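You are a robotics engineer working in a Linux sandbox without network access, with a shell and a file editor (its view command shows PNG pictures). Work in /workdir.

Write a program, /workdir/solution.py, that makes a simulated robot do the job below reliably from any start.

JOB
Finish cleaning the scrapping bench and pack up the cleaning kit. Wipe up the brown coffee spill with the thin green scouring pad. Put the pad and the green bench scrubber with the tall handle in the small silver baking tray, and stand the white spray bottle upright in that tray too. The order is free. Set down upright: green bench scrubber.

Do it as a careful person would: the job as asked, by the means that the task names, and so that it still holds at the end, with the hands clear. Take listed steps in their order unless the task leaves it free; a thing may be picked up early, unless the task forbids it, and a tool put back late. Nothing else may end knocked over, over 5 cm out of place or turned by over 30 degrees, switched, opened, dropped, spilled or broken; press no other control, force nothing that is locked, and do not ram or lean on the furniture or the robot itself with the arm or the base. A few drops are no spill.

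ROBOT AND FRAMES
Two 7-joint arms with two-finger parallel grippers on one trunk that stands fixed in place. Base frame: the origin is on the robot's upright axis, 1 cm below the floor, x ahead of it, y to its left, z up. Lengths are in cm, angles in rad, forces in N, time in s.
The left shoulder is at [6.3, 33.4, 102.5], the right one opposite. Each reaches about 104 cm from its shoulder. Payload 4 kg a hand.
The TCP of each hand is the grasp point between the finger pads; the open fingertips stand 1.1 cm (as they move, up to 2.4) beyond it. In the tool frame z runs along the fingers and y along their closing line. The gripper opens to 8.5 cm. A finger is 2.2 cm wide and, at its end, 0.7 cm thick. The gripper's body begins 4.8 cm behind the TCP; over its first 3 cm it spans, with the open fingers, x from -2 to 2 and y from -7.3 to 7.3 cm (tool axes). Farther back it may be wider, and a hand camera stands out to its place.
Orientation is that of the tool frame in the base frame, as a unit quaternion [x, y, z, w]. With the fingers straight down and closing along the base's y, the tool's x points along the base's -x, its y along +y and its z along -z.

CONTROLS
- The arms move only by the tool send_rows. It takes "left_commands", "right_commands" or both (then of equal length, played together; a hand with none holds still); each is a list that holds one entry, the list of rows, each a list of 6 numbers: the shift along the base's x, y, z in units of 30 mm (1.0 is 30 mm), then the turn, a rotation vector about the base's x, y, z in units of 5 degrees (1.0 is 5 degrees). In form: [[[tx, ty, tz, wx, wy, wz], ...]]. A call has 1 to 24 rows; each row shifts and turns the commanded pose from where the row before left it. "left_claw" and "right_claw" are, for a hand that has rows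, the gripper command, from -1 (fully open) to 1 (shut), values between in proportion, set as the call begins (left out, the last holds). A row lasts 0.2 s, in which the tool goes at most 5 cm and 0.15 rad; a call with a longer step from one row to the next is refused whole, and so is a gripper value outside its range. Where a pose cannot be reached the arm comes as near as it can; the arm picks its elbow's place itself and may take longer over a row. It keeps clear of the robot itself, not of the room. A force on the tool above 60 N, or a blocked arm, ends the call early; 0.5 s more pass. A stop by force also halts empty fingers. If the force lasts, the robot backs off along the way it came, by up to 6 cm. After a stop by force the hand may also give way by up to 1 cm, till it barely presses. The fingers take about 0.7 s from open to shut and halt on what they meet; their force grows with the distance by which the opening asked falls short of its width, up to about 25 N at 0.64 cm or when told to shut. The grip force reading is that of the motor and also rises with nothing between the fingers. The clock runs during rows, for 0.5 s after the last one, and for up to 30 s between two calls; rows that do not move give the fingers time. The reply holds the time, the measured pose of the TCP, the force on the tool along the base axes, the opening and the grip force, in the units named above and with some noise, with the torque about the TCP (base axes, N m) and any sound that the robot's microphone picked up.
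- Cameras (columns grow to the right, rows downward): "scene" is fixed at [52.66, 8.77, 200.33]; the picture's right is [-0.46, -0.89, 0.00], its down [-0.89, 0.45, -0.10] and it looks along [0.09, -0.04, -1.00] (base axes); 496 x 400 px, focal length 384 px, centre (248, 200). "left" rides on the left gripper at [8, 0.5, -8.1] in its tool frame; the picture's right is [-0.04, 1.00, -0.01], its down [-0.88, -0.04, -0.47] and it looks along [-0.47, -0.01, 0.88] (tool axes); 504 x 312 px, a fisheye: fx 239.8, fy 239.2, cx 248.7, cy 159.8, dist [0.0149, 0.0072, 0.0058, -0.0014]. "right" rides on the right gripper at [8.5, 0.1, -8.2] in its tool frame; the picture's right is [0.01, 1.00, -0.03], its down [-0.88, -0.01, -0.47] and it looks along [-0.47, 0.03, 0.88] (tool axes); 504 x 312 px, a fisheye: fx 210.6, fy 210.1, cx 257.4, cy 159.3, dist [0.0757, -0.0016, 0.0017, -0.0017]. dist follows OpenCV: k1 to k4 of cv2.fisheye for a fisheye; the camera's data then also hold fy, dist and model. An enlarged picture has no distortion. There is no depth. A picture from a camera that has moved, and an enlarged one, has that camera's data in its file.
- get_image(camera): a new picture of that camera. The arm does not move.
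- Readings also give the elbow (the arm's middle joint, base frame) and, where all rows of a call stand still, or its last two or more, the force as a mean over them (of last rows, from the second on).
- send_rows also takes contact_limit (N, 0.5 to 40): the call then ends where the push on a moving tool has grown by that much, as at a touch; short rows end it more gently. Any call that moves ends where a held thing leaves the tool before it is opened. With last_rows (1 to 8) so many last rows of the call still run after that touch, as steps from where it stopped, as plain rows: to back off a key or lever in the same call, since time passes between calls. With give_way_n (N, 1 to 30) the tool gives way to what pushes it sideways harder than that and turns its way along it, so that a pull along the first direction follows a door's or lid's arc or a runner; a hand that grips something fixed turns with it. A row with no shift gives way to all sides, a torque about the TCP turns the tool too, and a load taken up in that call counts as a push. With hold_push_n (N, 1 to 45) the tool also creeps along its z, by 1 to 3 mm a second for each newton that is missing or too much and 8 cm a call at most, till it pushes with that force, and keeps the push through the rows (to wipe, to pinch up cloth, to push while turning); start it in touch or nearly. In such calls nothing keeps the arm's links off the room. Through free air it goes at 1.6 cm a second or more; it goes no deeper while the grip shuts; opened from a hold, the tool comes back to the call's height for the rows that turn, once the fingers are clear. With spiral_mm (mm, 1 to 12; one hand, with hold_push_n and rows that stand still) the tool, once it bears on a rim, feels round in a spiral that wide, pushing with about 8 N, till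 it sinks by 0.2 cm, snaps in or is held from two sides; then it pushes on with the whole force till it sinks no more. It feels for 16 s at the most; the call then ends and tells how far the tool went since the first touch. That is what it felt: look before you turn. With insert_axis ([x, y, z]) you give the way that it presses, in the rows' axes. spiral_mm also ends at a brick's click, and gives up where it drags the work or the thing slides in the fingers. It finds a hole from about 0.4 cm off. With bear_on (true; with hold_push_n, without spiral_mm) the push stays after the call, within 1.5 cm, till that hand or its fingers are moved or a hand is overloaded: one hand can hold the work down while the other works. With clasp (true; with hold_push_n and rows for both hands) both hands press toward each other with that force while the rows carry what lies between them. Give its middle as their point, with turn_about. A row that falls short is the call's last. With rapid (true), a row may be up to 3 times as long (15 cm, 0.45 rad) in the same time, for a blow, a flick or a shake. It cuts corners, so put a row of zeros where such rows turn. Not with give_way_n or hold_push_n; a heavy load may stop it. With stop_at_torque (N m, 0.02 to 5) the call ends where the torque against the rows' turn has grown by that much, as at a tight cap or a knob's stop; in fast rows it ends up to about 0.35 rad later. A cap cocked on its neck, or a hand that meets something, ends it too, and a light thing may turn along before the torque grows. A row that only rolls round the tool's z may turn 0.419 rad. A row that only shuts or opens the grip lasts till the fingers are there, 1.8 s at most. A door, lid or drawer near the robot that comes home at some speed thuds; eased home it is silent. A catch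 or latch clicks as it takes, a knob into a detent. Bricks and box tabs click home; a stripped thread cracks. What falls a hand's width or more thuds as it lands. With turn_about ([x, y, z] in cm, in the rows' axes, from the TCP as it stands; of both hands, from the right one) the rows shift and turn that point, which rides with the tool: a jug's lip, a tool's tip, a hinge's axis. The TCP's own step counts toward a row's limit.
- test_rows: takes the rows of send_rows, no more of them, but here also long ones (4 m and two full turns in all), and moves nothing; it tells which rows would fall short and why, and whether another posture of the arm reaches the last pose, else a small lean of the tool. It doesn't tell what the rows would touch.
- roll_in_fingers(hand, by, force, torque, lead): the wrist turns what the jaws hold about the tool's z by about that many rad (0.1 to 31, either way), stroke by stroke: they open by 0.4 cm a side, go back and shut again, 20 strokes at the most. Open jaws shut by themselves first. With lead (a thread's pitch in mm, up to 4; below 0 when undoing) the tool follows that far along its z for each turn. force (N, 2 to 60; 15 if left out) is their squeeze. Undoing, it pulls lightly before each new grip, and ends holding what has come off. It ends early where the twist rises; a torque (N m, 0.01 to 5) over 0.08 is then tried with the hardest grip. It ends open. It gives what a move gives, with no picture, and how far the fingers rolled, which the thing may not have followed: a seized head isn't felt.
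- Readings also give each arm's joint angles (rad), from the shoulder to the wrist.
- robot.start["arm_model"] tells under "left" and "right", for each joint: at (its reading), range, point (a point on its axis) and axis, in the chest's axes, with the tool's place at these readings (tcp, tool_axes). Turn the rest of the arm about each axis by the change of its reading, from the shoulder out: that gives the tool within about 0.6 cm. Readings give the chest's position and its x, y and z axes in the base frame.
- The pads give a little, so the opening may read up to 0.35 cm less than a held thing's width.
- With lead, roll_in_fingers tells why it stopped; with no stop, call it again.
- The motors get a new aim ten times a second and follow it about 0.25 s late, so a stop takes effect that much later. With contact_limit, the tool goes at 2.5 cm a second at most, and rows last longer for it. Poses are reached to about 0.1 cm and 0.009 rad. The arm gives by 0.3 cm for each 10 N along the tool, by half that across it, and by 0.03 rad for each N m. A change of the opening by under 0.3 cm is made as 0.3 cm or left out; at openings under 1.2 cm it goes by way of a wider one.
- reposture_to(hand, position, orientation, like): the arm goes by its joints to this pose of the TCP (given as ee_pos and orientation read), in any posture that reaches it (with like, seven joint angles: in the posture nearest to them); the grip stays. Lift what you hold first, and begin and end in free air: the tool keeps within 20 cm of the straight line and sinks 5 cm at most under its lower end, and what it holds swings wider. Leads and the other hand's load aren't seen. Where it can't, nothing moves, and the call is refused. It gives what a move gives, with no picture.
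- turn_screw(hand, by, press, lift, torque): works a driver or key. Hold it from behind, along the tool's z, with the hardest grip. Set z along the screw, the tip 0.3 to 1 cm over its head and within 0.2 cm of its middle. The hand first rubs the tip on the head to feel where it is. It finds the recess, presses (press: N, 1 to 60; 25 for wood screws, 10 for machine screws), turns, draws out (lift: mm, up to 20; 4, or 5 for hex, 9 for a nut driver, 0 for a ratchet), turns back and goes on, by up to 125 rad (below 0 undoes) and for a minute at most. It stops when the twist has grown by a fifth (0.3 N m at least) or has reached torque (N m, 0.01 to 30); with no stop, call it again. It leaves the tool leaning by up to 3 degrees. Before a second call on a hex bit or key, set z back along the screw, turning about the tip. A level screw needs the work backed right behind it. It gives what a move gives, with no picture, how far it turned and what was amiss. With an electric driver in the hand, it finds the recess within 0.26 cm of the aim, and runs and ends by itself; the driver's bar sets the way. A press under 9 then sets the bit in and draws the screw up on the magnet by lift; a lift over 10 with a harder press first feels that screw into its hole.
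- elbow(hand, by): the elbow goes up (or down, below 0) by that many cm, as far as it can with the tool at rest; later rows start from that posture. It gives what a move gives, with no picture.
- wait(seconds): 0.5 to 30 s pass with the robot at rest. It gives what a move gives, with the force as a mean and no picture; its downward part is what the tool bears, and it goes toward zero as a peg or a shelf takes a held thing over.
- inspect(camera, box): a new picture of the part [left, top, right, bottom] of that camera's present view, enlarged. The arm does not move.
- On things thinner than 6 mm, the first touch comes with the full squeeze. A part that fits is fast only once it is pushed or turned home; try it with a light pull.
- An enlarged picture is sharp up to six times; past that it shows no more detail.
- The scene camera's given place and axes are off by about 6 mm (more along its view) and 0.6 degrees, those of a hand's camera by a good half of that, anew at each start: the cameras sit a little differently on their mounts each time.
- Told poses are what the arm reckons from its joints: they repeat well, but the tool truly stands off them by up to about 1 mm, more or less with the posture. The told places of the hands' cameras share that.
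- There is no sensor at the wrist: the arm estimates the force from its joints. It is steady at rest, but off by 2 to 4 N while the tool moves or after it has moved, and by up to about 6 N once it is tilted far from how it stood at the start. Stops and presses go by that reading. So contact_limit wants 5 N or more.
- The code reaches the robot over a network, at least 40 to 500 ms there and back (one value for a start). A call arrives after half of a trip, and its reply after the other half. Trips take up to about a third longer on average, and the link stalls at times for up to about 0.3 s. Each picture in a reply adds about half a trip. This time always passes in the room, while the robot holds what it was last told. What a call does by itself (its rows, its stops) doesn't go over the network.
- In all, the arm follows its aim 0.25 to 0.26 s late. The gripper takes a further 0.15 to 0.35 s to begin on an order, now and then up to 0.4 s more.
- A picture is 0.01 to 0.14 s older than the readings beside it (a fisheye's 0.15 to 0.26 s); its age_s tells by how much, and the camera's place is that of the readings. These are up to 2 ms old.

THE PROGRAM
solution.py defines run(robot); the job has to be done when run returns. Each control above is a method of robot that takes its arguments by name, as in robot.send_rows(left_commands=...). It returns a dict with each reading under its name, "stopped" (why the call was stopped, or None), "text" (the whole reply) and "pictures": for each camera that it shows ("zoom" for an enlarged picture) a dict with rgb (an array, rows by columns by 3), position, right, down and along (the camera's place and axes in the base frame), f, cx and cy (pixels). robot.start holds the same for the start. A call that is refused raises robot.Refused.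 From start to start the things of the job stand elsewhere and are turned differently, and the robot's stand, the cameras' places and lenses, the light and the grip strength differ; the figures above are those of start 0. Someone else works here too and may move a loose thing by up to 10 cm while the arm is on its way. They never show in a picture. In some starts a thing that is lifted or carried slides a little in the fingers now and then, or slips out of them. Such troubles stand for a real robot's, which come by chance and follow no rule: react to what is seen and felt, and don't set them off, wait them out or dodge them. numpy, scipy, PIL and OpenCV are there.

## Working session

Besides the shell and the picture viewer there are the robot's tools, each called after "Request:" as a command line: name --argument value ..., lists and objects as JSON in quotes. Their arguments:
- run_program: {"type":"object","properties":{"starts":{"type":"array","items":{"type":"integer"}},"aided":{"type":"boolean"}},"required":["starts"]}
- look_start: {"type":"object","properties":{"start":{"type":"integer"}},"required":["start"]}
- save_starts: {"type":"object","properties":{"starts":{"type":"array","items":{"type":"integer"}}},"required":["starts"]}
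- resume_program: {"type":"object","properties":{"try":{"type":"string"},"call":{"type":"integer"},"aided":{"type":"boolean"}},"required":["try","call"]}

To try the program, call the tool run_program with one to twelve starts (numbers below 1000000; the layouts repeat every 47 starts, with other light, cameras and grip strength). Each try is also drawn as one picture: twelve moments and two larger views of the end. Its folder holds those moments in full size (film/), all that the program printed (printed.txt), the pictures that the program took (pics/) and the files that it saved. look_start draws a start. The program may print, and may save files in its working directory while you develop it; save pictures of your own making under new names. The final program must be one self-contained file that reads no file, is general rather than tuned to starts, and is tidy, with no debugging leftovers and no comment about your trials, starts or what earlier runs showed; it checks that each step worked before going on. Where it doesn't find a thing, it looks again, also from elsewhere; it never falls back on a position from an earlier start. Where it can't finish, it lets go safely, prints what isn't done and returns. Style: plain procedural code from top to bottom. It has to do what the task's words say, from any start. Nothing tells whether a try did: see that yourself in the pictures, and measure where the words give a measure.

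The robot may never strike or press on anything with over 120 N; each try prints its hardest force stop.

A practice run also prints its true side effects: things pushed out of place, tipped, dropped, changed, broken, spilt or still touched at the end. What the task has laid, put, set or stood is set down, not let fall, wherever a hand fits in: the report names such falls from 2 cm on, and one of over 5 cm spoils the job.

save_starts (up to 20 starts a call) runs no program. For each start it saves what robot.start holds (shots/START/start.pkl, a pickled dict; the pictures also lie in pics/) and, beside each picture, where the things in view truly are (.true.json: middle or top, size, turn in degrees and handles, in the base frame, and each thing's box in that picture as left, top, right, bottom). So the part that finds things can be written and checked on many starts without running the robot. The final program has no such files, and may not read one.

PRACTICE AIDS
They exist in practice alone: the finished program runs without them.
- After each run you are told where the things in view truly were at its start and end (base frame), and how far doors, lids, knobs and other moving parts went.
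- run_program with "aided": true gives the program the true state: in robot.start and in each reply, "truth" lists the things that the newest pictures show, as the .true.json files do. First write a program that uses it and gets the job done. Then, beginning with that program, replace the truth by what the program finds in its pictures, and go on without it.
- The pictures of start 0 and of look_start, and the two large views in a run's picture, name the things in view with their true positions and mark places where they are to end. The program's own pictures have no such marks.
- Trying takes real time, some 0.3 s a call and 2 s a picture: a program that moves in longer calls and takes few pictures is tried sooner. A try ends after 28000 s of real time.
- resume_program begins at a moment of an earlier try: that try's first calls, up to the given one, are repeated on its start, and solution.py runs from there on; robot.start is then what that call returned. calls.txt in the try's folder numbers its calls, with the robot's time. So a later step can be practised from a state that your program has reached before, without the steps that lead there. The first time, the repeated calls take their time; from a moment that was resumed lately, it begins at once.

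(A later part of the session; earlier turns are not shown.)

```bash
cd /workdir/dev/src && cat 65_slide.py 70_pad.py
```

```text
# ---------------------------------------------------------------- sliding the pad

def dense(corners, step):
    """Evenly spaced spots along a line through the corners."""
    corners = np.array(corners)
    marks = np.append(0, np.cumsum(length(np.diff(corners, axis=0) * (1, 1, 0.1)) + 1e-6))
    spaced = np.linspace(0, marks[-1], int(marks[-1] / step) + 2)
    return np.column_stack([np.interp(spaced, marks, values) for values in corners.T])


def pad_tightness(world, spots):
    """The cost of how near the pad comes, at these spots, to other things and to the bench's edge."""
    if over_tray(world, world["poses"]["pad"]):
        cost = unease(wall_gaps(world, "pad", spots).min(-1), 1.0)
    else:
        depth = offsets_from(world["poses"]["bench"], spots)[..., 0]
        cost = unease(depth - 1.0, 4.0) + unease(60 - depth - FEET["pad"][0], 2.0)
        cost += unease(foot_gap("pad", spots, "tray", spot_of(world["poses"]["tray"])), 5.0)
    return cost + sum(unease(foot_gap("pad", spots, name, spot_of(world["poses"][name])), 9.0) for name in TALL)


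def pad_route(world, goals, costs):
    """The corners of a clear way for the pad to one of the goal spots. It turns only while it slides."""
    start = spot_of(world["poses"]["pad"])
    chosen = np.resize(cheapest(costs + length((goals - start)[:, :2]) / 5, 80), 240)
    goals = np.column_stack([goals[chosen, :2], start[2] + wrap(goals[chosen, 2] - start[2], 180), costs[chosen]])

    def costs_along(routes):
        return pad_tightness(world, np.linspace(routes[:, :-1, :3], routes[:, 1:, :3], 9, axis=2))

    def cost_of(routes):
        legs, turns = length(np.diff(routes[..., :2], axis=1)), np.abs(np.diff(routes[..., 2], axis=1))
        each = legs * (1 + costs_along(routes).mean(2)) / 5 + turns / 25 + np.maximum(turns - 3 - 2.2 * legs, 0) / 2
        return each.sum(1) + routes[:, -1, 3]

    spread = np.outer((0, 1, 1, 0), (8, 8, 20, 0))
    routes = np.linspace(np.append(start, 0), goals, 4, axis=1)
    routes[80:] += 1.5 * spread * RANDOM.standard_normal(routes[80:].shape)
    routes, _ = improve(cost_of, routes, spread, rounds=16, keep=60)
    return routes[0, :, :3] if worsening(costs_along(routes[:1]).ravel()).max() < 12 else None


def fingers_on_pad(pad, tools, width):
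    """Where the middle between the fingertips is, and how far the outer one lies inside the pad's rim."""
    tips = placed(tools, [(0, side * (width / 2 + 0.5), fingertip(width)) for side in (-1, 1)])
    tips = tips - np.sign(tools[:, None, 2, :1].round(1)) * 1.1 * tools[:, None, :3, 0]
    return tips.mean(1), (FEET["pad"] - np.abs(offsets_from(pad, tips))).min((1, 2))


def sliding_costs(world, hand, joints, tools, width, route):
    """For fingers that rest on the pad: for how many spots of its route they can stay, and at what mean cost."""
    motions = on_bench(world, route) @ np.linalg.inv(on_bench(world, route[0]))
    costs = along(world, hand, joints, motions @ tools[:, None], width, ["pad", "bench"])[1]
    middles = placed(motions, fingers_on_pad(world["poses"]["pad"], tools, width)[0]).swapaxes(0, 1)
    borne = offsets_from(world["poses"]["bench"], middles)[..., 0] > 1.3
    usable = np.cumprod((costs < 18) & borne, axis=1)
    return usable.sum(1), (costs * usable).sum(1) / np.maximum(usable.sum(1), 1)


def plan_press(world, route):
    """The best way to put two fingertips on the pad for its route, or None."""
    pad, plans = world["poses"]["pad"], []
    places = np.array([(0, 0), (2.5, 0), (-2.5, 0), (0, 2.2), (0, -2.2)])
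    azimuth, pitch, place = combinations(np.arange(0, 360, 15), (33, 40, 50, 62, 75, 90), np.arange(len(places)))
    points = placed(pad, np.column_stack([places[place], np.full(len(place), PAD_THICKNESS)]))
    for hand, width in zip(*combinations(HANDS, (8.0, 4.5))):
        tools = frame(rotation=aim(spot_of(pad)[2] + azimuth, pitch))
        tools = shifted(tools, points - fingers_on_pad(pad, tools, width)[0])
        liking = ((90 - pitch) / 35) ** 2 + 0.7 * length(places[place]) + (8 - width) * (0.3 + np.ptp(route[:, 2]) / 40)
        fitting = np.flatnonzero(fingers_on_pad(pad, tools, width)[1] > 1.6)
        joints, costs = stance(world, hand, shifted(tools[fitting], HOVER * UP), width, ["pad"])
        costs += liking[fitting] + np.abs(joints - joints_now(world, hand)).max(1)
        chosen = cheapest(costs, 100)
        if len(chosen):
            tools = tools[fitting[chosen]]
            lasts, mean = sliding_costs(world, hand, joints[chosen], tools, width, route)
            totals = costs[chosen] + mean + 10 * (1 - lasts / len(route)) + BLOCKED * (lasts < 2)
            plans += [{"cost": totals[best], "hand": str(hand), "width": width, "joints": joints[chosen[best]],
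                       "tool": tools[best], "lasts": lasts[best]} for best in cheapest(totals, 1)]
    return best_plan(plans)


def press_pad(robot, world, plan):
    """Put the fingertips on the pad, if it still lies where the plan had it."""
    hand, before = plan["hand"], world["poses"]["pad"]
    lift_fingers(robot, world)
    set_jaws(robot, world, hand, plan["width"])
    reach_out(robot, world, hand, plan["joints"])
    require(look(robot, world, "pad", FEET), "the pad is out of sight")
    tool = shifted(plan["tool"], (world["poses"]["pad"] - before)[:3, 3])
    if apart(tool, plan["tool"]) < 2 and fingers_on_pad(world["poses"]["pad"], tool[None], plan["width"])[1][0] > 1.2:
        world["pressing"] = hand
        touch_down(robot, world, hand, tool, 6)
        require(look(robot, world, "pad", cameras=("scene", hand)), "the pad is out of sight")


def hold_lasts(world, route):
    """For how many spots of the pad's route the fingers can stay on it as they are."""
    hand = world["pressing"]
    if hand:
        tools, width = tool_now(world, hand)[None], opening(world, hand)
        if fingers_on_pad(world["poses"]["pad"], tools, width)[1][0] > 1.0:
            return sliding_costs(world, hand, joints_now(world, hand)[None], tools, width, route)[0][0]
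    return 0


def drag(robot, world, corners):
    """Slide the pad along the first stretch of a way; tells whether a hand has room for that."""
    route = dense(corners, 3.0)
    if hold_lasts(world, route) < min(len(route), 3):
        plan = plan_press(world, route)
        if plan is None:
            return False
        press_pad(robot, world, plan)
    hand, lasts = world["pressing"], hold_lasts(world, route)
    if lasts < 2 or length((spot_of(world["poses"]["pad"]) - route[0])[:2]) > 2:
        return True
    poses = on_bench(world, dense(route[:lasts], SLIDE_STEP)[:int(STROKE / SLIDE_STEP)])
    path, before = poses[1:] @ np.linalg.inv(poses[0]) @ tool_now(world, hand), world["poses"]["pad"]
    follow(robot, world, hand, path)
    world["poses"]["pad"] = expected = poses[-1] @ np.linalg.inv(poses[0]) @ before
    require(look(robot, world, "pad", cameras=("scene", hand)), "the pad is out of sight")
    if length((world["poses"]["pad"] - expected)[:2, 3]) > 0.3 + 0.3 * length((expected - before)[:2, 3]):
        lift_fingers(robot, world)
    return True


def slide_pad(robot, world, places, tolerance):
    """Slide the pad to one of the places, stroke by stroke; what stands in its way is set aside."""
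    poses, costs = places(world, "pad")
    for _ in range(16):
        goals, spot = spot_of(poses), spot_of(world["poses"]["pad"])
        require(np.any(costs < BLOCKED), "there is no place to slide the pad to")
        near = (length((goals - spot)[:, :2]) < tolerance) & (np.abs(wrap(goals[:, 2] - spot[2], 180)) < 8)
        if np.any(near & (costs < costs.min() + 25)):
            return
        corners = pad_route(world, goals, costs)
        if corners is None or not drag(robot, world, corners):
            way = dense([spot, goals[costs.argmin()]] if corners is None else corners, 3.0)
            nearest = min(TALL, key=lambda name: foot_gap("pad", way, name, spot_of(world["poses"][name])).min())
            set_aside(robot, world, nearest)
            poses, costs = places(world, "pad")
    raise RuntimeError("the pad does not follow the fingers")


def over_spill(world, name):
    """Poses at which the pad covers the spill, and their costs."""
    offsets = np.column_stack(combinations(np.arange(-4, 5, 2), np.arange(-4, 5, 2), np.arange(0, 180, 15)))
    spots = (world["spill"].min(0) + world["spill"].max(0)) / 2 + offsets
    poses = on_bench(world, spots)
    bare = (np.abs(placed(np.linalg.inv(poses), world["spill"])[..., :2]) - FEET[name]).max((1, 2))
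    return poses, 6 * np.maximum(bare + 1.0, 0) ** 2 + length(offsets[:, :2]) / 2 + pad_tightness(world, spots)


def wipe_spill(robot, world):
    """Rub the pad to and fro over the spill, then draw it off so that the cameras see what is left."""
    slide_pad(robot, world, over_spill, 1.3)
    middle = spot_of(world["poses"]["pad"])
    rubs = middle + np.linspace(1, 0, 9)[:, None, None] * RUBBING @ turn("z", middle[2]).T
    roomy = pad_tightness(world, rubs) < max(pad_tightness(world, middle), 5.0) + 0.1
    corners = rubs[roomy.argmax(0), np.arange(len(RUBBING))]
    for way in (corners[:3], corners[3:]):
        spot = spot_of(world["poses"]["pad"])
        way[:, 2] = spot[2] + wrap(middle[2] - spot[2], 180)
        require(drag(robot, world, np.vstack([spot, way])), "no hand has room to rub")
    slide_pad(robot, world, edge_places, 0.6)


# ---------------------------------------------------------------- putting the pad in the tray

def pinch_grip(roll):
    """The tool's pose in the pad's frame when the jaws hold one end of it by its faces."""
    return frame((1.0 - FEET["pad"][0], 0, PAD_THICKNESS / 2), aim(0, 0, roll))


def laying_path(roll):
    """Tool poses in the frame of the laid pad: its far edge comes down, then the lower finger lets its near edge down."""
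    def sloping(slope):
        return frame((FEET["pad"][0], 0, 0), turn("y", slope)) @ frame((-FEET["pad"][0], 0, 0))

    slope = np.linspace(50, 7, 16)
    pitch, under = np.interp(slope, (7, 28), (60, 50)), np.interp(slope, (7, 50), (1.3, 3.3))
    rotation, lifted_side = aim(0, pitch, roll), aim(0, pitch)[:, :, 0]
    near_edge = placed(sloping(slope[:, None]), [(-FEET["pad"][0], 0, 0)])[:, 0]
    letting = near_edge + (under - fingertip(LAYING_WIDTH))[:, None] * rotation[:, :, 2] + LAYING_WIDTH / 2 * lifted_side
    touching, out = sloping(50) @ pinch_grip(roll), frame(letting[-1] + (-1.5, 0, 0.3), rotation[-1])
    return np.array([shifted(touching, HOVER * UP), touching, *frame(letting, rotation), out, shifted(out, (-1, 0, 6))])


def plan_laying(world, hand, roll, places):
    """The cost, the joint angles over it and the pose of the best of the places to lay the pad at."""
    poses, costs = places
    paths = poses[:, None] @ laying_path(roll)[[0, 1, 7, 12, 17, 18, 19]]
    joints, _ = stance(world, hand, paths[:, 0], LAYING_WIDTH, ["pad"])
    costs = costs + along(world, hand, joints, paths, LAYING_WIDTH, ["pad", "bench"])[1].max(1)
    best = np.argmin(costs + 2 * bool(world["load"]) * np.abs(joints - joints_now(world, hand)).max(1))
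    return {"cost": costs[best], "joints": joints[best], "pose": poses[best]}


def plan_pinches(world, poses):
    """For each pose of the pad at the bench's edge, the best way to pinch it there."""
    places, options = tray_places(world, "pad"), []
    require(len(places[0]), "the tray has no room for the pad")
    for hand, roll in zip(*combinations(HANDS, (90, -90))):
        tools = poses @ pinch_grip(roll)
        joints, costs = stance(world, hand, backed(tools, 7.0), PINCH_WIDTH)
        paths = np.stack([tools, shifted(tools, 10 * UP)], 1)
        costs += along(world, hand, joints, paths, PINCH_WIDTH, ["pad"])[1].max(1)
        options.append((costs + plan_laying(world, hand, roll, places)["cost"], str(hand), roll, joints))
    return [min(({"cost": costs[index], "hand": hand, "roll": roll, "joints": joints[index]}
                 for costs, hand, roll, joints in options), key=lambda plan: plan["cost"]) for index in range(len(poses))]


def edge_places(world, name):
    """Poses at which one end of the pad juts out over the bench's edge, and their costs.

    A pose costs more where the pad cannot be pinched at one next to it, or at its own if that is near.
    """
    slants = np.arange(-30, 31, 10)
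    poses, present = on_edge_grid(world, PAD_BEHIND_EDGE, slants, 3), pad_from_edge(world)
    own, *costs = [plan["cost"] for plan in plan_pinches(world, np.concatenate([[present], poses]))]
    costs = np.reshape(costs, (-1, len(slants)))
    costs = costs + np.minimum(ndimage.maximum_filter(costs, 3), BLOCKED) / 100 + (slants / 20) ** 2
    costs = costs.ravel() + BLOCKED * (own >= BLOCKED) * (apart(poses, present) < 2.5)
    return poses, costs + pad_tightness(world, spot_of(poses))


def pad_from_edge(world):
    """The pad's pose, taken with its x away from the bench's edge."""
    pad = world["poses"]["pad"]
    return pad @ frame(rotation=turn("z", 180 * (pad[:3, 0] @ world["poses"]["bench"][:3, 0] < 0)))


def pinch_pad(robot, world):
    """Take the pad by the end that juts out, and lift it in over the bench."""
    plan = plan_pinches(world, pad_from_edge(world)[None])[0]
    require(plan["cost"] < BLOCKED, "no hand can pinch the pad")
    hand, grip = plan["hand"], pinch_grip(plan["roll"])
    lift_fingers(robot, world)
    set_jaws(robot, world, hand, PINCH_WIDTH)
    reach_out(robot, world, hand, plan["joints"])
    require(look(robot, world, "pad"), "the pad is out of sight")
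    tool = pad_from_edge(world) @ grip
    require(apart(backed(tool, 7.0), tool_now(world, hand)) < 2.5, "the pad has moved")
    move(robot, world, hand, backed(tool, 2.5), step=1.0)
    move(robot, world, hand, tool, step=0.5, contact_limit=9)
    if not shut_on(robot, world, hand, "pad", pad_from_edge(world)):
        set_jaws(robot, world, hand, PINCH_WIDTH)
        move(robot, world, hand, backed(tool, 7.0))
        raise RuntimeError("the jaws missed the pad")
    world["load"]["roll"] = plan["roll"]
    move(robot, world, hand, shifted(tool_now(world, hand), 9 * UP), step=1.0)
    move(robot, world, hand, shifted(backed(tool_now(world, hand), -4.0), UP))


def lay_pad(robot, world):
    """Lay the pinched pad down in the tray."""
    load, hand = world["load"], world["load"]["hand"]
    for attempt in range(4):
        require(holding(world), "the pad slipped out of the fingers")
        look(robot, world, "pad", FEET)
        plan = plan_laying(world, hand, load["roll"], tray_places(world, "pad"))
        require(plan["cost"] < BLOCKED, "the hand has no room to lay the pad down")
        path = plan["pose"] @ laying_path(load["roll"])
        if apart(path[0], tool_now(world, hand)) < 2.5:
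            break
        require(attempt < 3, "the pad does not come to rest over its place")
        travel(robot, world, hand, plan["joints"])
    off_grip = np.linalg.inv(pinch_grip(load["roll"])) @ load["grip"]
    move(robot, world, hand, path[0] @ off_grip, step=1.0)
    move(robot, world, hand, shifted(path[1] @ off_grip, 0.1 * UP), step=0.5, contact_limit=8)
    world["load"], world["poses"]["pad"] = {}, plan["pose"]
    follow(robot, world, hand, between(tool_now(world, hand), path[2] @ off_grip, 4), LAYING_WIDTH)
    follow(robot, world, hand, path[3:-2] @ between(off_grip, frame(), len(path) - 5))
    move(robot, world, hand, path[-2], step=0.4)
    move(robot, world, hand, path[-1], step=1.0)


def pack_pad(robot, world):
    if over_tray(world, world["poses"]["pad"]):
        slide_pad(robot, world, tray_places, 0.6)
    else:
        slide_pad(robot, world, edge_places, 0.8)
        pinch_pad(robot, world)
        lay_pad(robot, world)
```

```bash
cd /workdir/dev/src && cat 50_cameras.py 55_things.py 57_lines.py
```

```text
# ---------------------------------------------------------------- cameras

def grey_of(picture):
    """The colour that the steel of the bench has in a camera."""
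    lit = picture["rgb"][picture["rgb"].min(-1) > 45].astype(np.float32)
    return np.median(lit / lit.mean(1, keepdims=True), axis=0) * np.median(lit.mean(1))


def make_view(world, camera, picture):
    """A picture as maps of how much each pixel has of each colour."""
    grey = world["greys"].setdefault(camera, grey_of(picture))
    rgb = cv2.GaussianBlur(picture["rgb"].astype(np.float32) / grey, (0, 0), 0.6)
    hue, saturation, value = cv2.split(cv2.cvtColor(rgb, cv2.COLOR_RGB2HSV))
    maps = {colour: np.clip((spread - np.abs(wrap(hue - middle))) / 6, 0, 1) * np.clip(value / 0.15 - 1.5, 0, 1)
            * np.clip((saturation - faint) / (full - faint), 0, 1)
            for colour, (middle, spread, faint, full) in COLOURS.items()}
    _, green, blue = cv2.split(rgb)
    maps["tint"] = 2 * (blue - green) / (green + 0.3)
    maps["white"] = np.maximum(2 * np.log(blue.clip(0.1) / 0.7) + 2 * maps["tint"], 1.4 * maps["teal"])
    maps["light"] = np.log(rgb.mean(-1) + 0.5)
    axes = Rotation.from_matrix(np.column_stack([picture["right"], picture["down"], picture["along"]])).as_matrix()
    return {"camera": CAMERAS.index(camera), "told": frame(picture["position"], axes), "lens": picture, "maps": maps}


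def take_views(robot, world, cameras=CAMERAS):
    time.sleep(PICTURE_AGE)
    return [make_view(world, camera, robot.get_image(camera=camera)["pictures"][camera]) for camera in cameras]


def eye_of(view, setup):
    """A camera's pose. The setup holds each camera's shift and turn on its mount, then the bench's height."""
    shift, twist = setup[:18].reshape(3, 2, 3)[view["camera"]]
    return view["told"] @ frame(shift, Rotation.from_rotvec(twist).as_matrix())


def sample(view, eye, image, points):
    """The values of an image where the view shows the points; NaN outside of it."""
    lens = view["lens"]
    x, y, z = np.moveaxis((points - eye[:3, 3]) @ eye[:3, :3], -1, 0)
    radius = np.hypot(x, y) + 1e-9
    angle = np.arctan2(radius, z)
    if lens.get("model") == "fisheye":
        scale = angle * np.polyval([*lens["dist"][::-1], 1.0], angle ** 2) / radius
    else:
        scale = np.tan(angle) / radius
    scale = np.where(angle < 1.05, scale, 1e6)
    pixels = [lens["cy"] + lens.get("fy", lens["f"]) * scale * y - 0.5, lens["cx"] + lens["f"] * scale * x - 0.5]
    return ndimage.map_coordinates(image, pixels, order=1, cval=np.nan)


def hidden(world, eye, points, poses):
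    """Which of the points lie behind an arm, or behind a thing at one of these poses."""
    sight = points - eye[:3, 3]
    behind = np.zeros(len(points), bool)
    for hand in HANDS:
        centres, radii = balls_now(world, hand)
        centres = centres - eye[:3, 3]
        nearest = np.clip(sight @ centres.T / length(sight)[:, None], 0, length(sight)[:, None])
        behind |= ((length(centres) ** 2 - nearest ** 2 < radii ** 2) & (length(centres) > radii + 1)).any(1)
    for name in set(poses) & set(world["models"]):
        inverse = np.linalg.inv(poses[name])
        for planes in world["models"][name]["planes"]:
            rate = sight @ inverse[:3, :3].T @ planes[:, :3].T + 1e-12
            share = -(planes @ inverse @ eye[:, 3] + 0.1) / rate
            behind |= np.where(rate < 0, share, 0).max(1, initial=0) < np.where(rate > 0, share, 1).min(1, initial=1)
    return behind


def in_sight(world, view, points):
    eye = eye_of(view, world["setup"])
    things = {name: pose for name, pose in world["poses"].items() if name in PARTS}
    return ~np.isnan(sample(view, eye, view["maps"]["light"], points)) & ~hidden(world, eye, points, things)


# ---------------------------------------------------------------- finding the things

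def spread_out(points, count):
    """So many of the points, as far apart as they can be."""
    chosen = points[:1]
    while len(chosen) < count:
        chosen = np.vstack([chosen, points[length(points[:, None] - chosen).min(1).argmax()]])
    return chosen


def build_model(parts):
    """Points along a thing's edges with the two faces that meet there, and the planes that bound its parts."""
    circle = heading(np.arange(9, 360, 18))[:, :2]
    model = {key: [] for key in ("points", "faces", "colours", "probes", "probe colours")}
    planes = []
    for colour, sections in parts:
        rings = [[(x + half_x * u, half_y * v, z) for u, v in np.sign(circle) * np.abs(circle) ** power]
                 for z, x, half_x, half_y, power in sections]
        hull = ConvexHull(np.unique(np.concatenate(rings), axis=0))
        planes.append(np.unique(hull.equations.round(4), axis=0))
        points = []
        for (face, corner), neighbour in np.ndenumerate(hull.neighbors):
            normals = hull.equations[[face, neighbour], :3]
            if face < neighbour and normals[0] @ normals[1] < 0.9999:
                first, second = hull.points[np.delete(hull.simplices[face], corner)]
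                count = int(length(second - first) / 0.7) + 1
                points += list(np.linspace(first, second, 2 * count + 1)[1::2])
                model["faces"] += [normals] * count
        probes = 0.85 * spread_out(np.array(points), 48 // len(parts)) + 0.15 * hull.points.mean(0)
        model["points"] += points
        model["colours"] += [colour] * len(points)
        model["probes"] += list(probes)
        model["probe colours"] += [colour] * len(probes)
    model = {key: np.array(values) for key, values in model.items()}
    return {**model, "planes": planes, "skin": spread_out(model["points"], 45)}


def build_models():
    walls = [np.column_stack([np.vstack([-np.eye(3), np.eye(3)]), np.append(low, np.negative(high))])
             for low, high in BOXES["tray"]]
    return {"tray": {"planes": walls}, **{name: build_model(parts) for name, parts in PARTS.items()}}


def outline_misses(world, name, pose, view, eye, span):
    """Points of a thing's outline in a view, their normals, how far out its colour ends, and how sharply."""
    model = world["models"][name]
    points, faces = placed(pose, model["points"]), model["faces"] @ pose[:3, :3].T
    facing = (faces * (points - eye[:3, 3])[:, None]).sum(-1)
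    shown = facing[:, 0] * facing[:, 1] < 0
    shown[shown] = ~hidden(world, eye, points[shown], {**world["poses"], name: pose})
    points, colours = points[shown], model["colours"][shown]
    normals = (np.abs(facing[shown, ::-1, None]) * faces[shown]).sum(1)
    normals /= length(normals)[:, None]
    step = np.maximum(0.5 * length(points - eye[:3, 3]) / view["lens"]["f"], span / 14)[:, None]
    offsets = step * np.arange(-17, 18)
    profiles = np.zeros(offsets.shape)
    for colour in set(colours):
        own = colours == colour
        profiles[own] = sample(view, eye, view["maps"][colour],
                               points[own, None] + offsets[own, :, None] * normals[own, None])
    drops, offsets = np.nan_to_num(profiles[:, :-6] - profiles[:, 6:]), offsets[:, 3:-3]
    best = np.argmax(drops * (1 - (offsets / (span + 2 * step)) ** 2).clip(0), axis=1)[:, None]
    weights = drops.clip(1e-3) ** 3 * (np.abs(np.arange(29) - best) <= 3)
    misses = (weights * offsets).sum(1) / weights.sum(1)
    sharpness = np.clip(np.take_along_axis(drops, best, 1)[:, 0] / 0.3 - 0.3, 0, 1)
    inside = ~np.isnan(profiles[:, 17])
    return points[inside], normals[inside], misses[inside], sharpness[inside]


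def fit(world, name, pose, views, rest):
    """Draw a thing's outline onto the edges of its colours; the cameras' mounts give way as well.

    With rest, the thing keeps its lean and stands that high over the bench.
    """
    setup, trust = world["setup"].copy(), np.linalg.inv(world["doubt"])
    stiffness = np.diag([0.3, 0.3, 0.3, 50, 50, 10] if rest is None else [0.1, 0.1, 0.1, 1e9, 1e9, 5])
    for span in (2.0, 1.6, 1.2, 0.9, 0.6, 0.5, 0.4):
        information = block_diag(stiffness, trust)
        pull = np.concatenate([np.zeros(6), trust @ (world["setup"] - setup)])
        if rest is not None:
            row = np.eye(25)[2] - np.eye(25)[24]
            information += 400 * np.outer(row, row)
            pull += 400 * row * (setup[18] + rest - pose[2, 3])
        matched, shown = 0.0, 0
        for view in views:
            eye = eye_of(view, setup)
            points, normals, misses, sharpness = outline_misses(world, name, pose, view, eye, span)
            rows, first = np.zeros((len(points), 25)), 6 + 6 * view["camera"]
            rows[:, :6] = np.hstack([normals, np.cross(points - pose[:3, 3], normals)])
            rows[:, first:first + 3] = -normals @ eye[:3, :3]
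            rows[:, first + 3:first + 6] = -np.cross(points - eye[:3, 3], normals) @ eye[:3, :3]
            agreement = sharpness / (1 + (misses / (0.6 * span)) ** 2)
            pixel = length(points - eye[:3, 3]) / view["lens"]["f"]
            weights = agreement / (0.15 + pixel) ** 2
            swelling = weights * pixel  # blur makes a whole outline look a pixel wider or narrower
            weighted = rows.T * weights - np.outer(swelling @ rows, swelling) / (swelling @ pixel + 1)
            information += weighted @ rows
            pull += weighted @ misses
            matched, shown = matched + agreement.sum(), shown + len(points)
        doubt = np.linalg.inv(information)
        change = doubt @ pull
        pose = frame(pose[:3, 3] + change[:3], Rotation.from_rotvec(change[3:6]).as_matrix() @ pose[:3, :3])
        setup += change[6:]
    return {"pose": pose, "match": matched / (shown + 15), "evidence": matched - 0.3 * shown,
            "setup": setup, "doubt": doubt[6:, 6:]}


def on_bench(world, spots, rest=0.0):
    """Level poses from spots, which are rows of x, y and yaw."""
    spots = np.asarray(spots, float)
    return frame(spots * (1, 1, 0) + (world["setup"][18] + rest) * UP, turn("z", spots[..., 2:]))


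def spot_of(pose):
    return np.stack([pose[..., 0, 3], pose[..., 1, 3], bearing(pose[..., :3, 0])], -1)


def from_above(world, view, image, height):
    """An image as it falls on the grid, at a height over the bench."""
    return sample(view, eye_of(view, world["setup"]), image, GRID + (world["setup"][18] + height) * UP)


def gathered(fields, offsets):
    """For each cell of the grid, the mean of the fields at their offsets from it."""
    return sum(np.roll(field, -offset[:2], (0, 1))
               for field, offset in zip(fields, np.round(offsets).astype(int))) / len(offsets)


def best_spots(world, scores, yaws, count):
    """The spots on the bench and within reach at which scores by yaw and grid cell peak."""
    allowed = np.min([length(GRID - arm["shoulder"] * (1, 1, 0)) for arm in world["arms"].values()], axis=0) < 115
    if "bench" in world["poses"]:
        allowed &= np.abs(placed(np.linalg.inv(world["poses"]["bench"]), GRID)[..., 0] - 28) < 31
    peaks = np.argwhere((scores == ndimage.maximum_filter(scores, 5, mode="wrap")) & allowed)
    index, row, column = peaks[np.argsort(-scores[tuple(peaks.T)])[:count]].T
    return GRID[row, column] + yaws[index, None] * UP


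def likely_poses(world, name, views, tipping=(0, 0)):
    """The poses at which a thing, tipped so far about its x and y, best meets all its colours."""
    model, yaws, scores = world["models"][name], np.arange(0, 360, 12), 1.0
    skin = model["skin"] @ turn("xy", tipping).T
    resting = frame(-np.append(skin.mean(0)[:2], skin[:, 2].min()), turn("xy", tipping))
    for colour in np.unique(model["probe colours"]):
        probes, fields = placed(resting, model["probes"][model["probe colours"] == colour]), {}
        for height in np.unique(probes[:, 2].round()):
            field = sum(np.nan_to_num(from_above(world, view, view["maps"][colour], height)) for view in views)
            fields[height] = cv2.GaussianBlur(field, (0, 0), 0.6) - 0.8 * cv2.GaussianBlur(field, (0, 0), 6)
        fields = [fields[height] for height in probes[:, 2].round()]
        scores = scores * np.clip([gathered(fields, probes @ turn("z", yaw).T) for yaw in yaws], 0, None)
    spots = best_spots(world, scores, yaws, 6)
    return on_bench(world, [*spots, spots[0] + 180 * UP]) @ resting


# ---------------------------------------------------------------- finding the bench, the tray and the spill

def grain(world, views, height):
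    """How clearly an edge runs through each grid cell: a complex number with twice the bearing of its normal."""
    total = 0
    for view in views:
        images = [from_above(world, view, cv2.GaussianBlur(view["maps"][key], (0, 0), 1.0), height)
                  for key in ("light", "tint")]
        slopes = np.nan_to_num([cv2.Scharr(image, -1, 0, 1) + 1j * cv2.Scharr(image, -1, 1, 0) for image in images]) / 32
        total = total + (slopes ** 2).sum(0) / ((np.abs(slopes) ** 2).sum(0) + 0.015 ** 2)
    return ndimage.gaussian_filter(total, 0.7)


def onto_contrast(world, views, spot, pairs, yaw_limit):
    """The pose near a spot at which, of pairs of points in its frame, the first are the brighter, and how clearly.

    The first half of the pairs fixes the shift along its x, the second half that along its y.
    """
    shifts, yaws = np.arange(-1.4, 1.41, 0.1), spot[2] + np.linspace(-yaw_limit, yaw_limit, 15)
    turned = on_bench(world, np.column_stack(combinations(spot[0], spot[1], yaws)))
    points = placed((turned[:, None] @ frame(shifts[:, None] * (1, 1, 0)))[:, :, None], pairs)
    contrast, count = 0, 0
    for view in views:
        eye = eye_of(view, world["setup"])
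        shown = in_sight(world, view, placed(on_bench(world, spot), pairs[0]))
        light = sample(view, eye, view["maps"]["light"], points)
        contrast, count = contrast + shown * np.nan_to_num(np.tanh(-10 * np.diff(light, axis=-2))).clip(0), count + shown
    halves = contrast.reshape(len(yaws), len(shifts), 2, -1).sum(-1) / (count.reshape(2, -1).sum(-1) + 30)
    best = halves.max(1).sum(1).argmax()
    return turned[best] @ frame([*shifts[halves[best].argmax(0)], 0]), halves[best].max(0).min()


def find_edge(world, views):
    """A spot on the clearest straight edge between the robot and the things, turned toward the things."""
    things = np.array([world["poses"][name][:3, 3] * (1, 1, 0) for name in PARTS if name in world["poses"]])
    yaw, back = combinations(np.arange(-90.0, 91.0), np.arange(10.0, 56.0, 0.5))
    spots = things.mean(0) - back[:, None] * heading(yaw) + yaw[:, None] * UP
    depths = ((things[:, None] - spots) * heading(yaw)).sum(-1)
    ahead = np.min([((spots - arm["shoulder"]) * heading(yaw)).sum(-1) for arm in world["arms"].values()], axis=0)
    spots = spots[(depths.min(0) > 0) & (depths.max(0) < 62) & (ahead > 8) & ((spots * heading(yaw)).sum(-1) > 28)]
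    cells = placed(on_bench(world, spots), np.column_stack(combinations(0.0, ALONG_EDGE, 0.0))) - GRID[0, 0]
    edges = ndimage.map_coordinates(grain(world, views, 0.0), np.moveaxis(cells[..., :2], -1, 0), order=1)
    return spots[np.argmax((edges.mean(1) * np.exp(-2j * np.radians(spots[:, 2]))).real)]


def locate_bench(world, views):
    spot = spot_of(world["poses"]["bench"]) if "bench" in world["poses"] else find_edge(world, views)
    pairs = [np.column_stack(combinations(np.tile(across, 2), ALONG_EDGE, 0.2)) for across in EDGE_CONTRASTS.T]
    world["poses"]["bench"] = onto_contrast(world, views, spot, pairs, 1.5)[0]


def locate_tray(world, views):
    """Find the tray as the rectangle of its size whose rim shows best; tells whether it was found."""
    side = np.linspace(-0.9, 0.9, 16)
    sides = np.array([np.column_stack(combinations(*ends, 1.0))
                      for ends in ((-1, side), (1, side), (side, -1), (side, 1))])
    edges, yaws, scores = grain(world, views, 1.3), np.arange(0, 180, 4), []
    for yaw in yaws:
        across = (edges * np.exp(-2j * np.radians(yaw))).real.astype(np.float32)
        shown = [gathered([sign * across] * len(side), points * (*FEET["tray"], 0) @ turn("z", yaw).T)
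                 for sign, points in zip((1, 1, -1, -1), sides)]
        scores.append(np.prod(np.clip(shown, 0.02, None), axis=0) ** 0.25)
    sizes = [[(*np.add(FEET["tray"], out), height) for out in outs] for *outs, height in TRAY_CONTRASTS]
    pairs = (sides.reshape(-1, 1, 1, 3) * sizes).reshape(-1, 2, 3).swapaxes(0, 1)
    spots, known = best_spots(world, np.array(scores), yaws, 3), world["poses"].get("tray")
    if known is not None:
        spots = np.vstack([spot_of(known), spots])
        spots[:, 2] = spots[0, 2] + wrap(spots[:, 2] - spots[0, 2], 180)
    pose, _ = max((onto_contrast(world, views, spot, pairs, 3.5) for spot in spots), key=lambda found: found[1])
    pose, clarity = onto_contrast(world, views, spot_of(pose), pairs, 2.1)
    moved = known is not None and apart(known, pose) > 1.2
    if clarity < (0.32 if moved else 0.24):
        return False
    world["poses"]["tray"] = pose if known is None or moved else between(known, pose, 2)[0]
    return True


def brownness(world, views, cells):
    """How brown each cell of the bench is in the views that show it, and whether any does."""
    points = cells + world["setup"][18] * UP
    total, count = np.zeros((2, len(cells)))
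    for view in views:
        brown = sample(view, eye_of(view, world["setup"]), view["maps"]["brown"], points)
        shown = in_sight(world, view, points)
        total, count = total + np.where(shown, brown, 0), count + shown
    return total / np.maximum(count, 1), count > 0


def find_spill(world, views):
    """The grid cells of the largest brown patch on the bench, or None."""
    top = np.abs(placed(np.linalg.inv(world["poses"]["bench"]), GRID)[..., 0] - 29) < 27
    brown = np.zeros(top.shape)
    brown[top] = brownness(world, views, GRID[top])[0]
    patches, count = ndimage.label(brown > 0.35)
    amounts = ndimage.sum(brown > 0.6, patches, np.arange(count + 1))
    return GRID[patches == amounts.argmax()] if amounts.max() > 5 else None
```

```bash
cd /workdir/dev && cat build.sh mk.sh f.sh lg.sh ed.py wrap.py drop.py; ls; ls /workdir
```

```text
#!/bin/sh
cd /workdir/dev
cat src/*.py > sol.py
if [ "$1" = dev ]; then cat sol.py wrap.py > ../solution.py; else cp sol.py ../solution.py; fi
python -c "import sys; sys.path.insert(0,'/workdir'); import solution"
#!/bin/bash
# mk.sh "list of starts" "jitters"
cd /workdir/dev
OMP_NUM_THREADS=1 timeout 560 python mock.py "list($1)[::2]" "${2:-[0]}" > m_a.txt 2>&1 &
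sleep 1
OMP_NUM_THREADS=1 timeout 560 python mock.py "list($1)[1::2]" "${2:-[0]}" > m_b.txt 2>&1
wait; cat m_a.txt m_b.txt | cut -c1-230
#!/bin/bash
./lg.sh $1 $2 $3 | grep -v '^  File\|^    [~^a-z]\|^Trace\|^      \|^Keyb' | sed 's/force on the tool change[d]*//; s/{right_claw.*}\|{left_claw.*}/J/' | cut -c1-${4:-112}
#!/bin/sh
# lg.sh run from to : compact log (drops side locates that are fine and idle repostures)
python - "$@" <<'P'
import sys,re,glob
f=glob.glob(f'/workdir/runs/{sys.argv[1]}/log.txt')[0]; a,b=(int(sys.argv[2]),int(sys.argv[3])) if len(sys.argv)>3 else (0,9999)
first=False; out=[]; last={}
for l in open(f):
    p=l.split()
    if not p or not p[0].isdigit(): print(l.rstrip()); continue
    if not a<=int(p[0])<=b: continue
    if p[2]=='views': first=True; v=p[3]; continue
    if p[2] in('pad','tray','scrubber','bottle'):
        m=re.search(r'err \[(.*?)\] yaw (\S+)',l); bad='NOT' in l or not m or max(abs(float(x)) for x in m[1].split())>.7 or abs(float(m[2]))>3
        if first or bad: print('   ',v,' '.join(p[2:]).replace('lean 0.0/0','').replace('OK ',''))
        first=False; continue
    if p[2]=='repo':
        pos=[round(float(x)) for x in re.search(r'\[(.*?)\]',l)[1].split()]
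        if last.get(p[3])!=pos or 'stop' in l: print(p[0],'repo',p[3],*pos,l[l.index('stop'):].strip() if 'stop' in l else '')
        last[p[3]]=pos; continue
    print(p[0],re.sub(r'stopped in row (\d+) \(\w+ hand\): the ',r'STOP\1 ',' '.join(p[2:])).replace("contact_limit","cl").replace("'",""))
P
def sub(p,a,b):
    p='/workdir/dev/src/'+p; s=open(p).read(); assert a in s,(p,a); open(p,'w').write(s.replace(a,b))
def cut(p,a,b,new):
    p='/workdir/dev/src/'+p; s=open(p).read(); i=s.index(a); j=s.index(b,i+1) if b else len(s); open(p,'w').write(s[:i]+new+s[j:])


# ================================================================ DEV WRAPPER (logging only)
import pickle as _pk, traceback as _tb
_run = run; _LIMIT = 620
_D = {"truth": {}, "log": [], "shots": [], "world": None, "t": 0.0, "pics": [], "calls": 0}
def _log(*a):
    _D["log"].append("%4d %6.1f " % (_D["calls"], _D["t"]) + " ".join(str(x) for x in a))
def _f(v, p=1): return "[" + " ".join("%.*f" % (p, x) for x in np.ravel(v)) + "]"
def _err(name, pose):
    t = _D["truth"].get(name)
    if not t or "yaw" not in t: return "no truth"
    h = {"pad": 0.45, "tray": 1.0, "scrubber": 10.2, "bottle": 13.5}[name]
    c = placed(pose, [(-0.3 if name == "bottle" else 0, 0, h)])[0]
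    return "err %s yaw %.1f lean %.1f/%s" % (_f(c - t["centre"]), wrap(spot_of(pose)[2] - t["yaw"], 180 if name in ("pad", "tray") else 360), lean(pose), t.get("tilt"))
def _inhand(rep):
    w = _D["world"]
    if not w or not w["load"]: return ""
    t, h = _D["truth"].get(w["load"]["name"]), w["load"]["hand"]
    if not t: return ""
    T = tool_now({"readings": rep}, h)
    return "in%s z%.1f tilt%s" % (_f(placed(np.linalg.inv(T), [t["centre"]])[0]), t["centre"][2] - w["setup"][18], t.get("tilt"))
class _R:
    def __init__(s, r): s.r = r; s.start = r.start; s.Refused = r.Refused; s.note(r.start)
    def note(s, rep):
        for t in rep.get("truth", []) or []:
            n = t["name"].split()[-1]
            if "centre" in t:
                o, w = _D["truth"].get(n), _D["world"]; _D["truth"][n] = t
                if o and w and n in FEET and n != w["load"].get("name") and not (n == "pad" and w["pressing"]) and length(np.subtract(o["centre"], t["centre"])) > 0.35:
                    _log("MOVED", n, _f(np.subtract(t["centre"], o["centre"])), t.get("tilt"))
        _D["t"] = rep.get("t", _D["t"])
    def __getattr__(s, k):
        def f(**kw):
            _D["calls"] += 1
            if _D["t"] > _LIMIT: raise KeyboardInterrupt("time abort")
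            try: rep = getattr(s.r, k)(**kw)
            except s.Refused as e:
                _log("REFUSED", k, e, _f(kw.get("like", []), 2), _f(_D.get(kw.get("hand"), []), 2)); raise
            s.note(rep)
            if k in ("get_image", "inspect"):
                for c, p in rep["pictures"].items():
                    _D["pics"].append((kw["camera"], {**p, "rgb": cv2.imencode(".png", p["rgb"])[1]}))
            else:
                h = kw.get("hand") or ("left" if "left_commands" in kw else "right")
                extra = {a: round(b, 2) for a, b in kw.items() if isinstance(b, (int, float))}
                _log(" ", k[:4], h[0], len(kw.get(h + "_commands", [[]])[0]) or "", _f(rep[h + "_ee_pos"]), "F" + _f(rep[h + "_contact_force"], 0), "w%.2f" % rep[h + "_width"], extra or "", (rep["stopped"] or "")[:60], _inhand(rep))
                _D[h] = rep[h + "_joint angles"]
            return rep
        return f
def _wrap(name, after=None):
    g = globals()[name]
    def f(*a, **kw):
        if after is None: _log(name, *[x if isinstance(x, str) else x.__name__ for x in a if isinstance(x, str) or type(x) is type(_log)])
        out = g(*a, **kw)
        if after: after(out, *a)
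        return out
    f.__name__ = name
    globals()[name] = f
def _state(w): return _pk.loads(_pk.dumps({k: ({a: b for a, b in v.items() if a != "pictures"} if k == "readings" else v) for k, v in w.items() if k != "models"}))
def _views(out, robot, w, *a):
    _D["world"] = w
    _D["shots"].append({"world": _state(w), "pics": _D["pics"], "truth": dict(_D["truth"]), "t": _D["t"], "call": _D["calls"]}); _D["pics"] = []
    _log("views #%d" % (len(_D["shots"]) - 1), len(out))
def _fit(out, *a): _D.setdefault("fits", []).append(out)
def _loc(out, w, name, views, *a):
    fits = _D.pop("fits", [])
    m = "m%.2f" % max(fits, key=lambda x: x["evidence"])["match"] if fits else ""
    _log("   ", name, "OK" if out else "NOT FOUND", m, *([_f(spot_of(w["poses"][name])), _err(name, w["poses"][name])] if name in w["poses"] else []))
def _locl(out, w, views, *a): _loc(out, w, w["load"]["name"], views)
for _n in ("wipe_spill", "pack_pad", "pinch_pad", "lay_pad", "take_hold", "set_down", "press_pad", "drag", "slide_pad", "survey", "let_go", "stand_up"):
    if _n in globals(): _wrap(_n)
_wrap("take_views", _views); _wrap("fit", _fit); _wrap("locate", _loc); _wrap("locate_fallen", _loc)
_print = print
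def print(*a):
    _log("PRINT", *a); _print("%.0f" % _D["t"], *a)
def run(robot):
    t0 = time.process_time()
    if not robot.start.get('pictures'):
        robot.start['pictures']=robot.get_image(camera='scene')['pictures']; _log('resumed')
    try: _run(_R(robot))
    except BaseException:
        _log(_tb.format_exc()); _print(_tb.format_exc()[-400:] if "Keyb" not in _tb.format_exc() else _tb.format_exc()[-12:])
    finally:
        _print("t %.0f cpu %.0f" % (_D["t"], time.process_time() - t0))
        open("log.txt", "w").write("\n".join(_D["log"]) + "\n"); _pk.dump(_D["shots"], open("shots.pkl", "wb"))

_LIMIT = 420
_drops = []
def wipe_spill(robot, world):
    g = np.random.default_rng(int(abs(world["poses"]["tray"][0, 3]) * 7) + len(_drops))
    if len(_drops) >= 2: raise KeyboardInterrupt("test over")
    name = TALL[len(_drops)]; _drops.append(name)
    plan = plan_carry(world, name, bench_places(world, name))
    take_hold(robot, world, plan); lift(robot, world); h = plan["hand"]; st = plan["stops"]
    path = np.concatenate([*map(steps, st[:-1], st[1:])]); follow(robot, world, h, path[:int(len(path) * g.uniform(.4, .9)) + 1])
    T = tool_now(world, h); P = T @ np.linalg.inv(world["load"]["grip"])
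    depth = offsets_from(world["poses"]["bench"], spot_of(P))[0]
    sign = g.choice([-1, 1]) if depth > 30 else -np.sign(P[:3, 1] @ world["poses"]["bench"][:3, 0])
    R = Rotation.from_rotvec(P[:3, 0] * np.radians(sign * (24 if name == "bottle" else 55))).as_matrix()
    goal = frame(T[:3, 3] - (1 if name == "bottle" else 5) * UP, R @ T[:3, :3])
    if along(world, h, joints_now(world, h)[None], between(T, goal, 5)[None], 3.0, [name])[1].max() < 100: move(robot, world, h, goal)
    set_jaws(robot, world, h, 5.0); move(robot, world, h, backed(tool_now(world, h), 5)); set_jaws(robot, world, h, 0)
    raise RuntimeError("test drop " + name)
base0.py
build.sh
calib.pkl
col.py
drop.py
ed.py
errs.py
f.sh
grasptab.py
head0.py
kin0.py
layouts.pkl
lg.sh
lib0.py
m0.png
m1.png
m_a.txt
m_b.txt
mk.sh
mock.py
mock0.py
mont.py
rr.py
shapefit.py
slips.py
sol.py
src
survey.pkl
survey_tail.py
t1.py
t10.py
t11.py
t2.py
t3.py
t4.py
t5.py
t6.py
t7.py
t8.py
t9.py
tq.py
trayF.npy
trayprof.pkl
util.py
vis0.py
vis1.py
vis2.py
vis3.py
vis4.py
vis5.py
wrap.py
dev
pics
runs
shots
solution.py
start0
```

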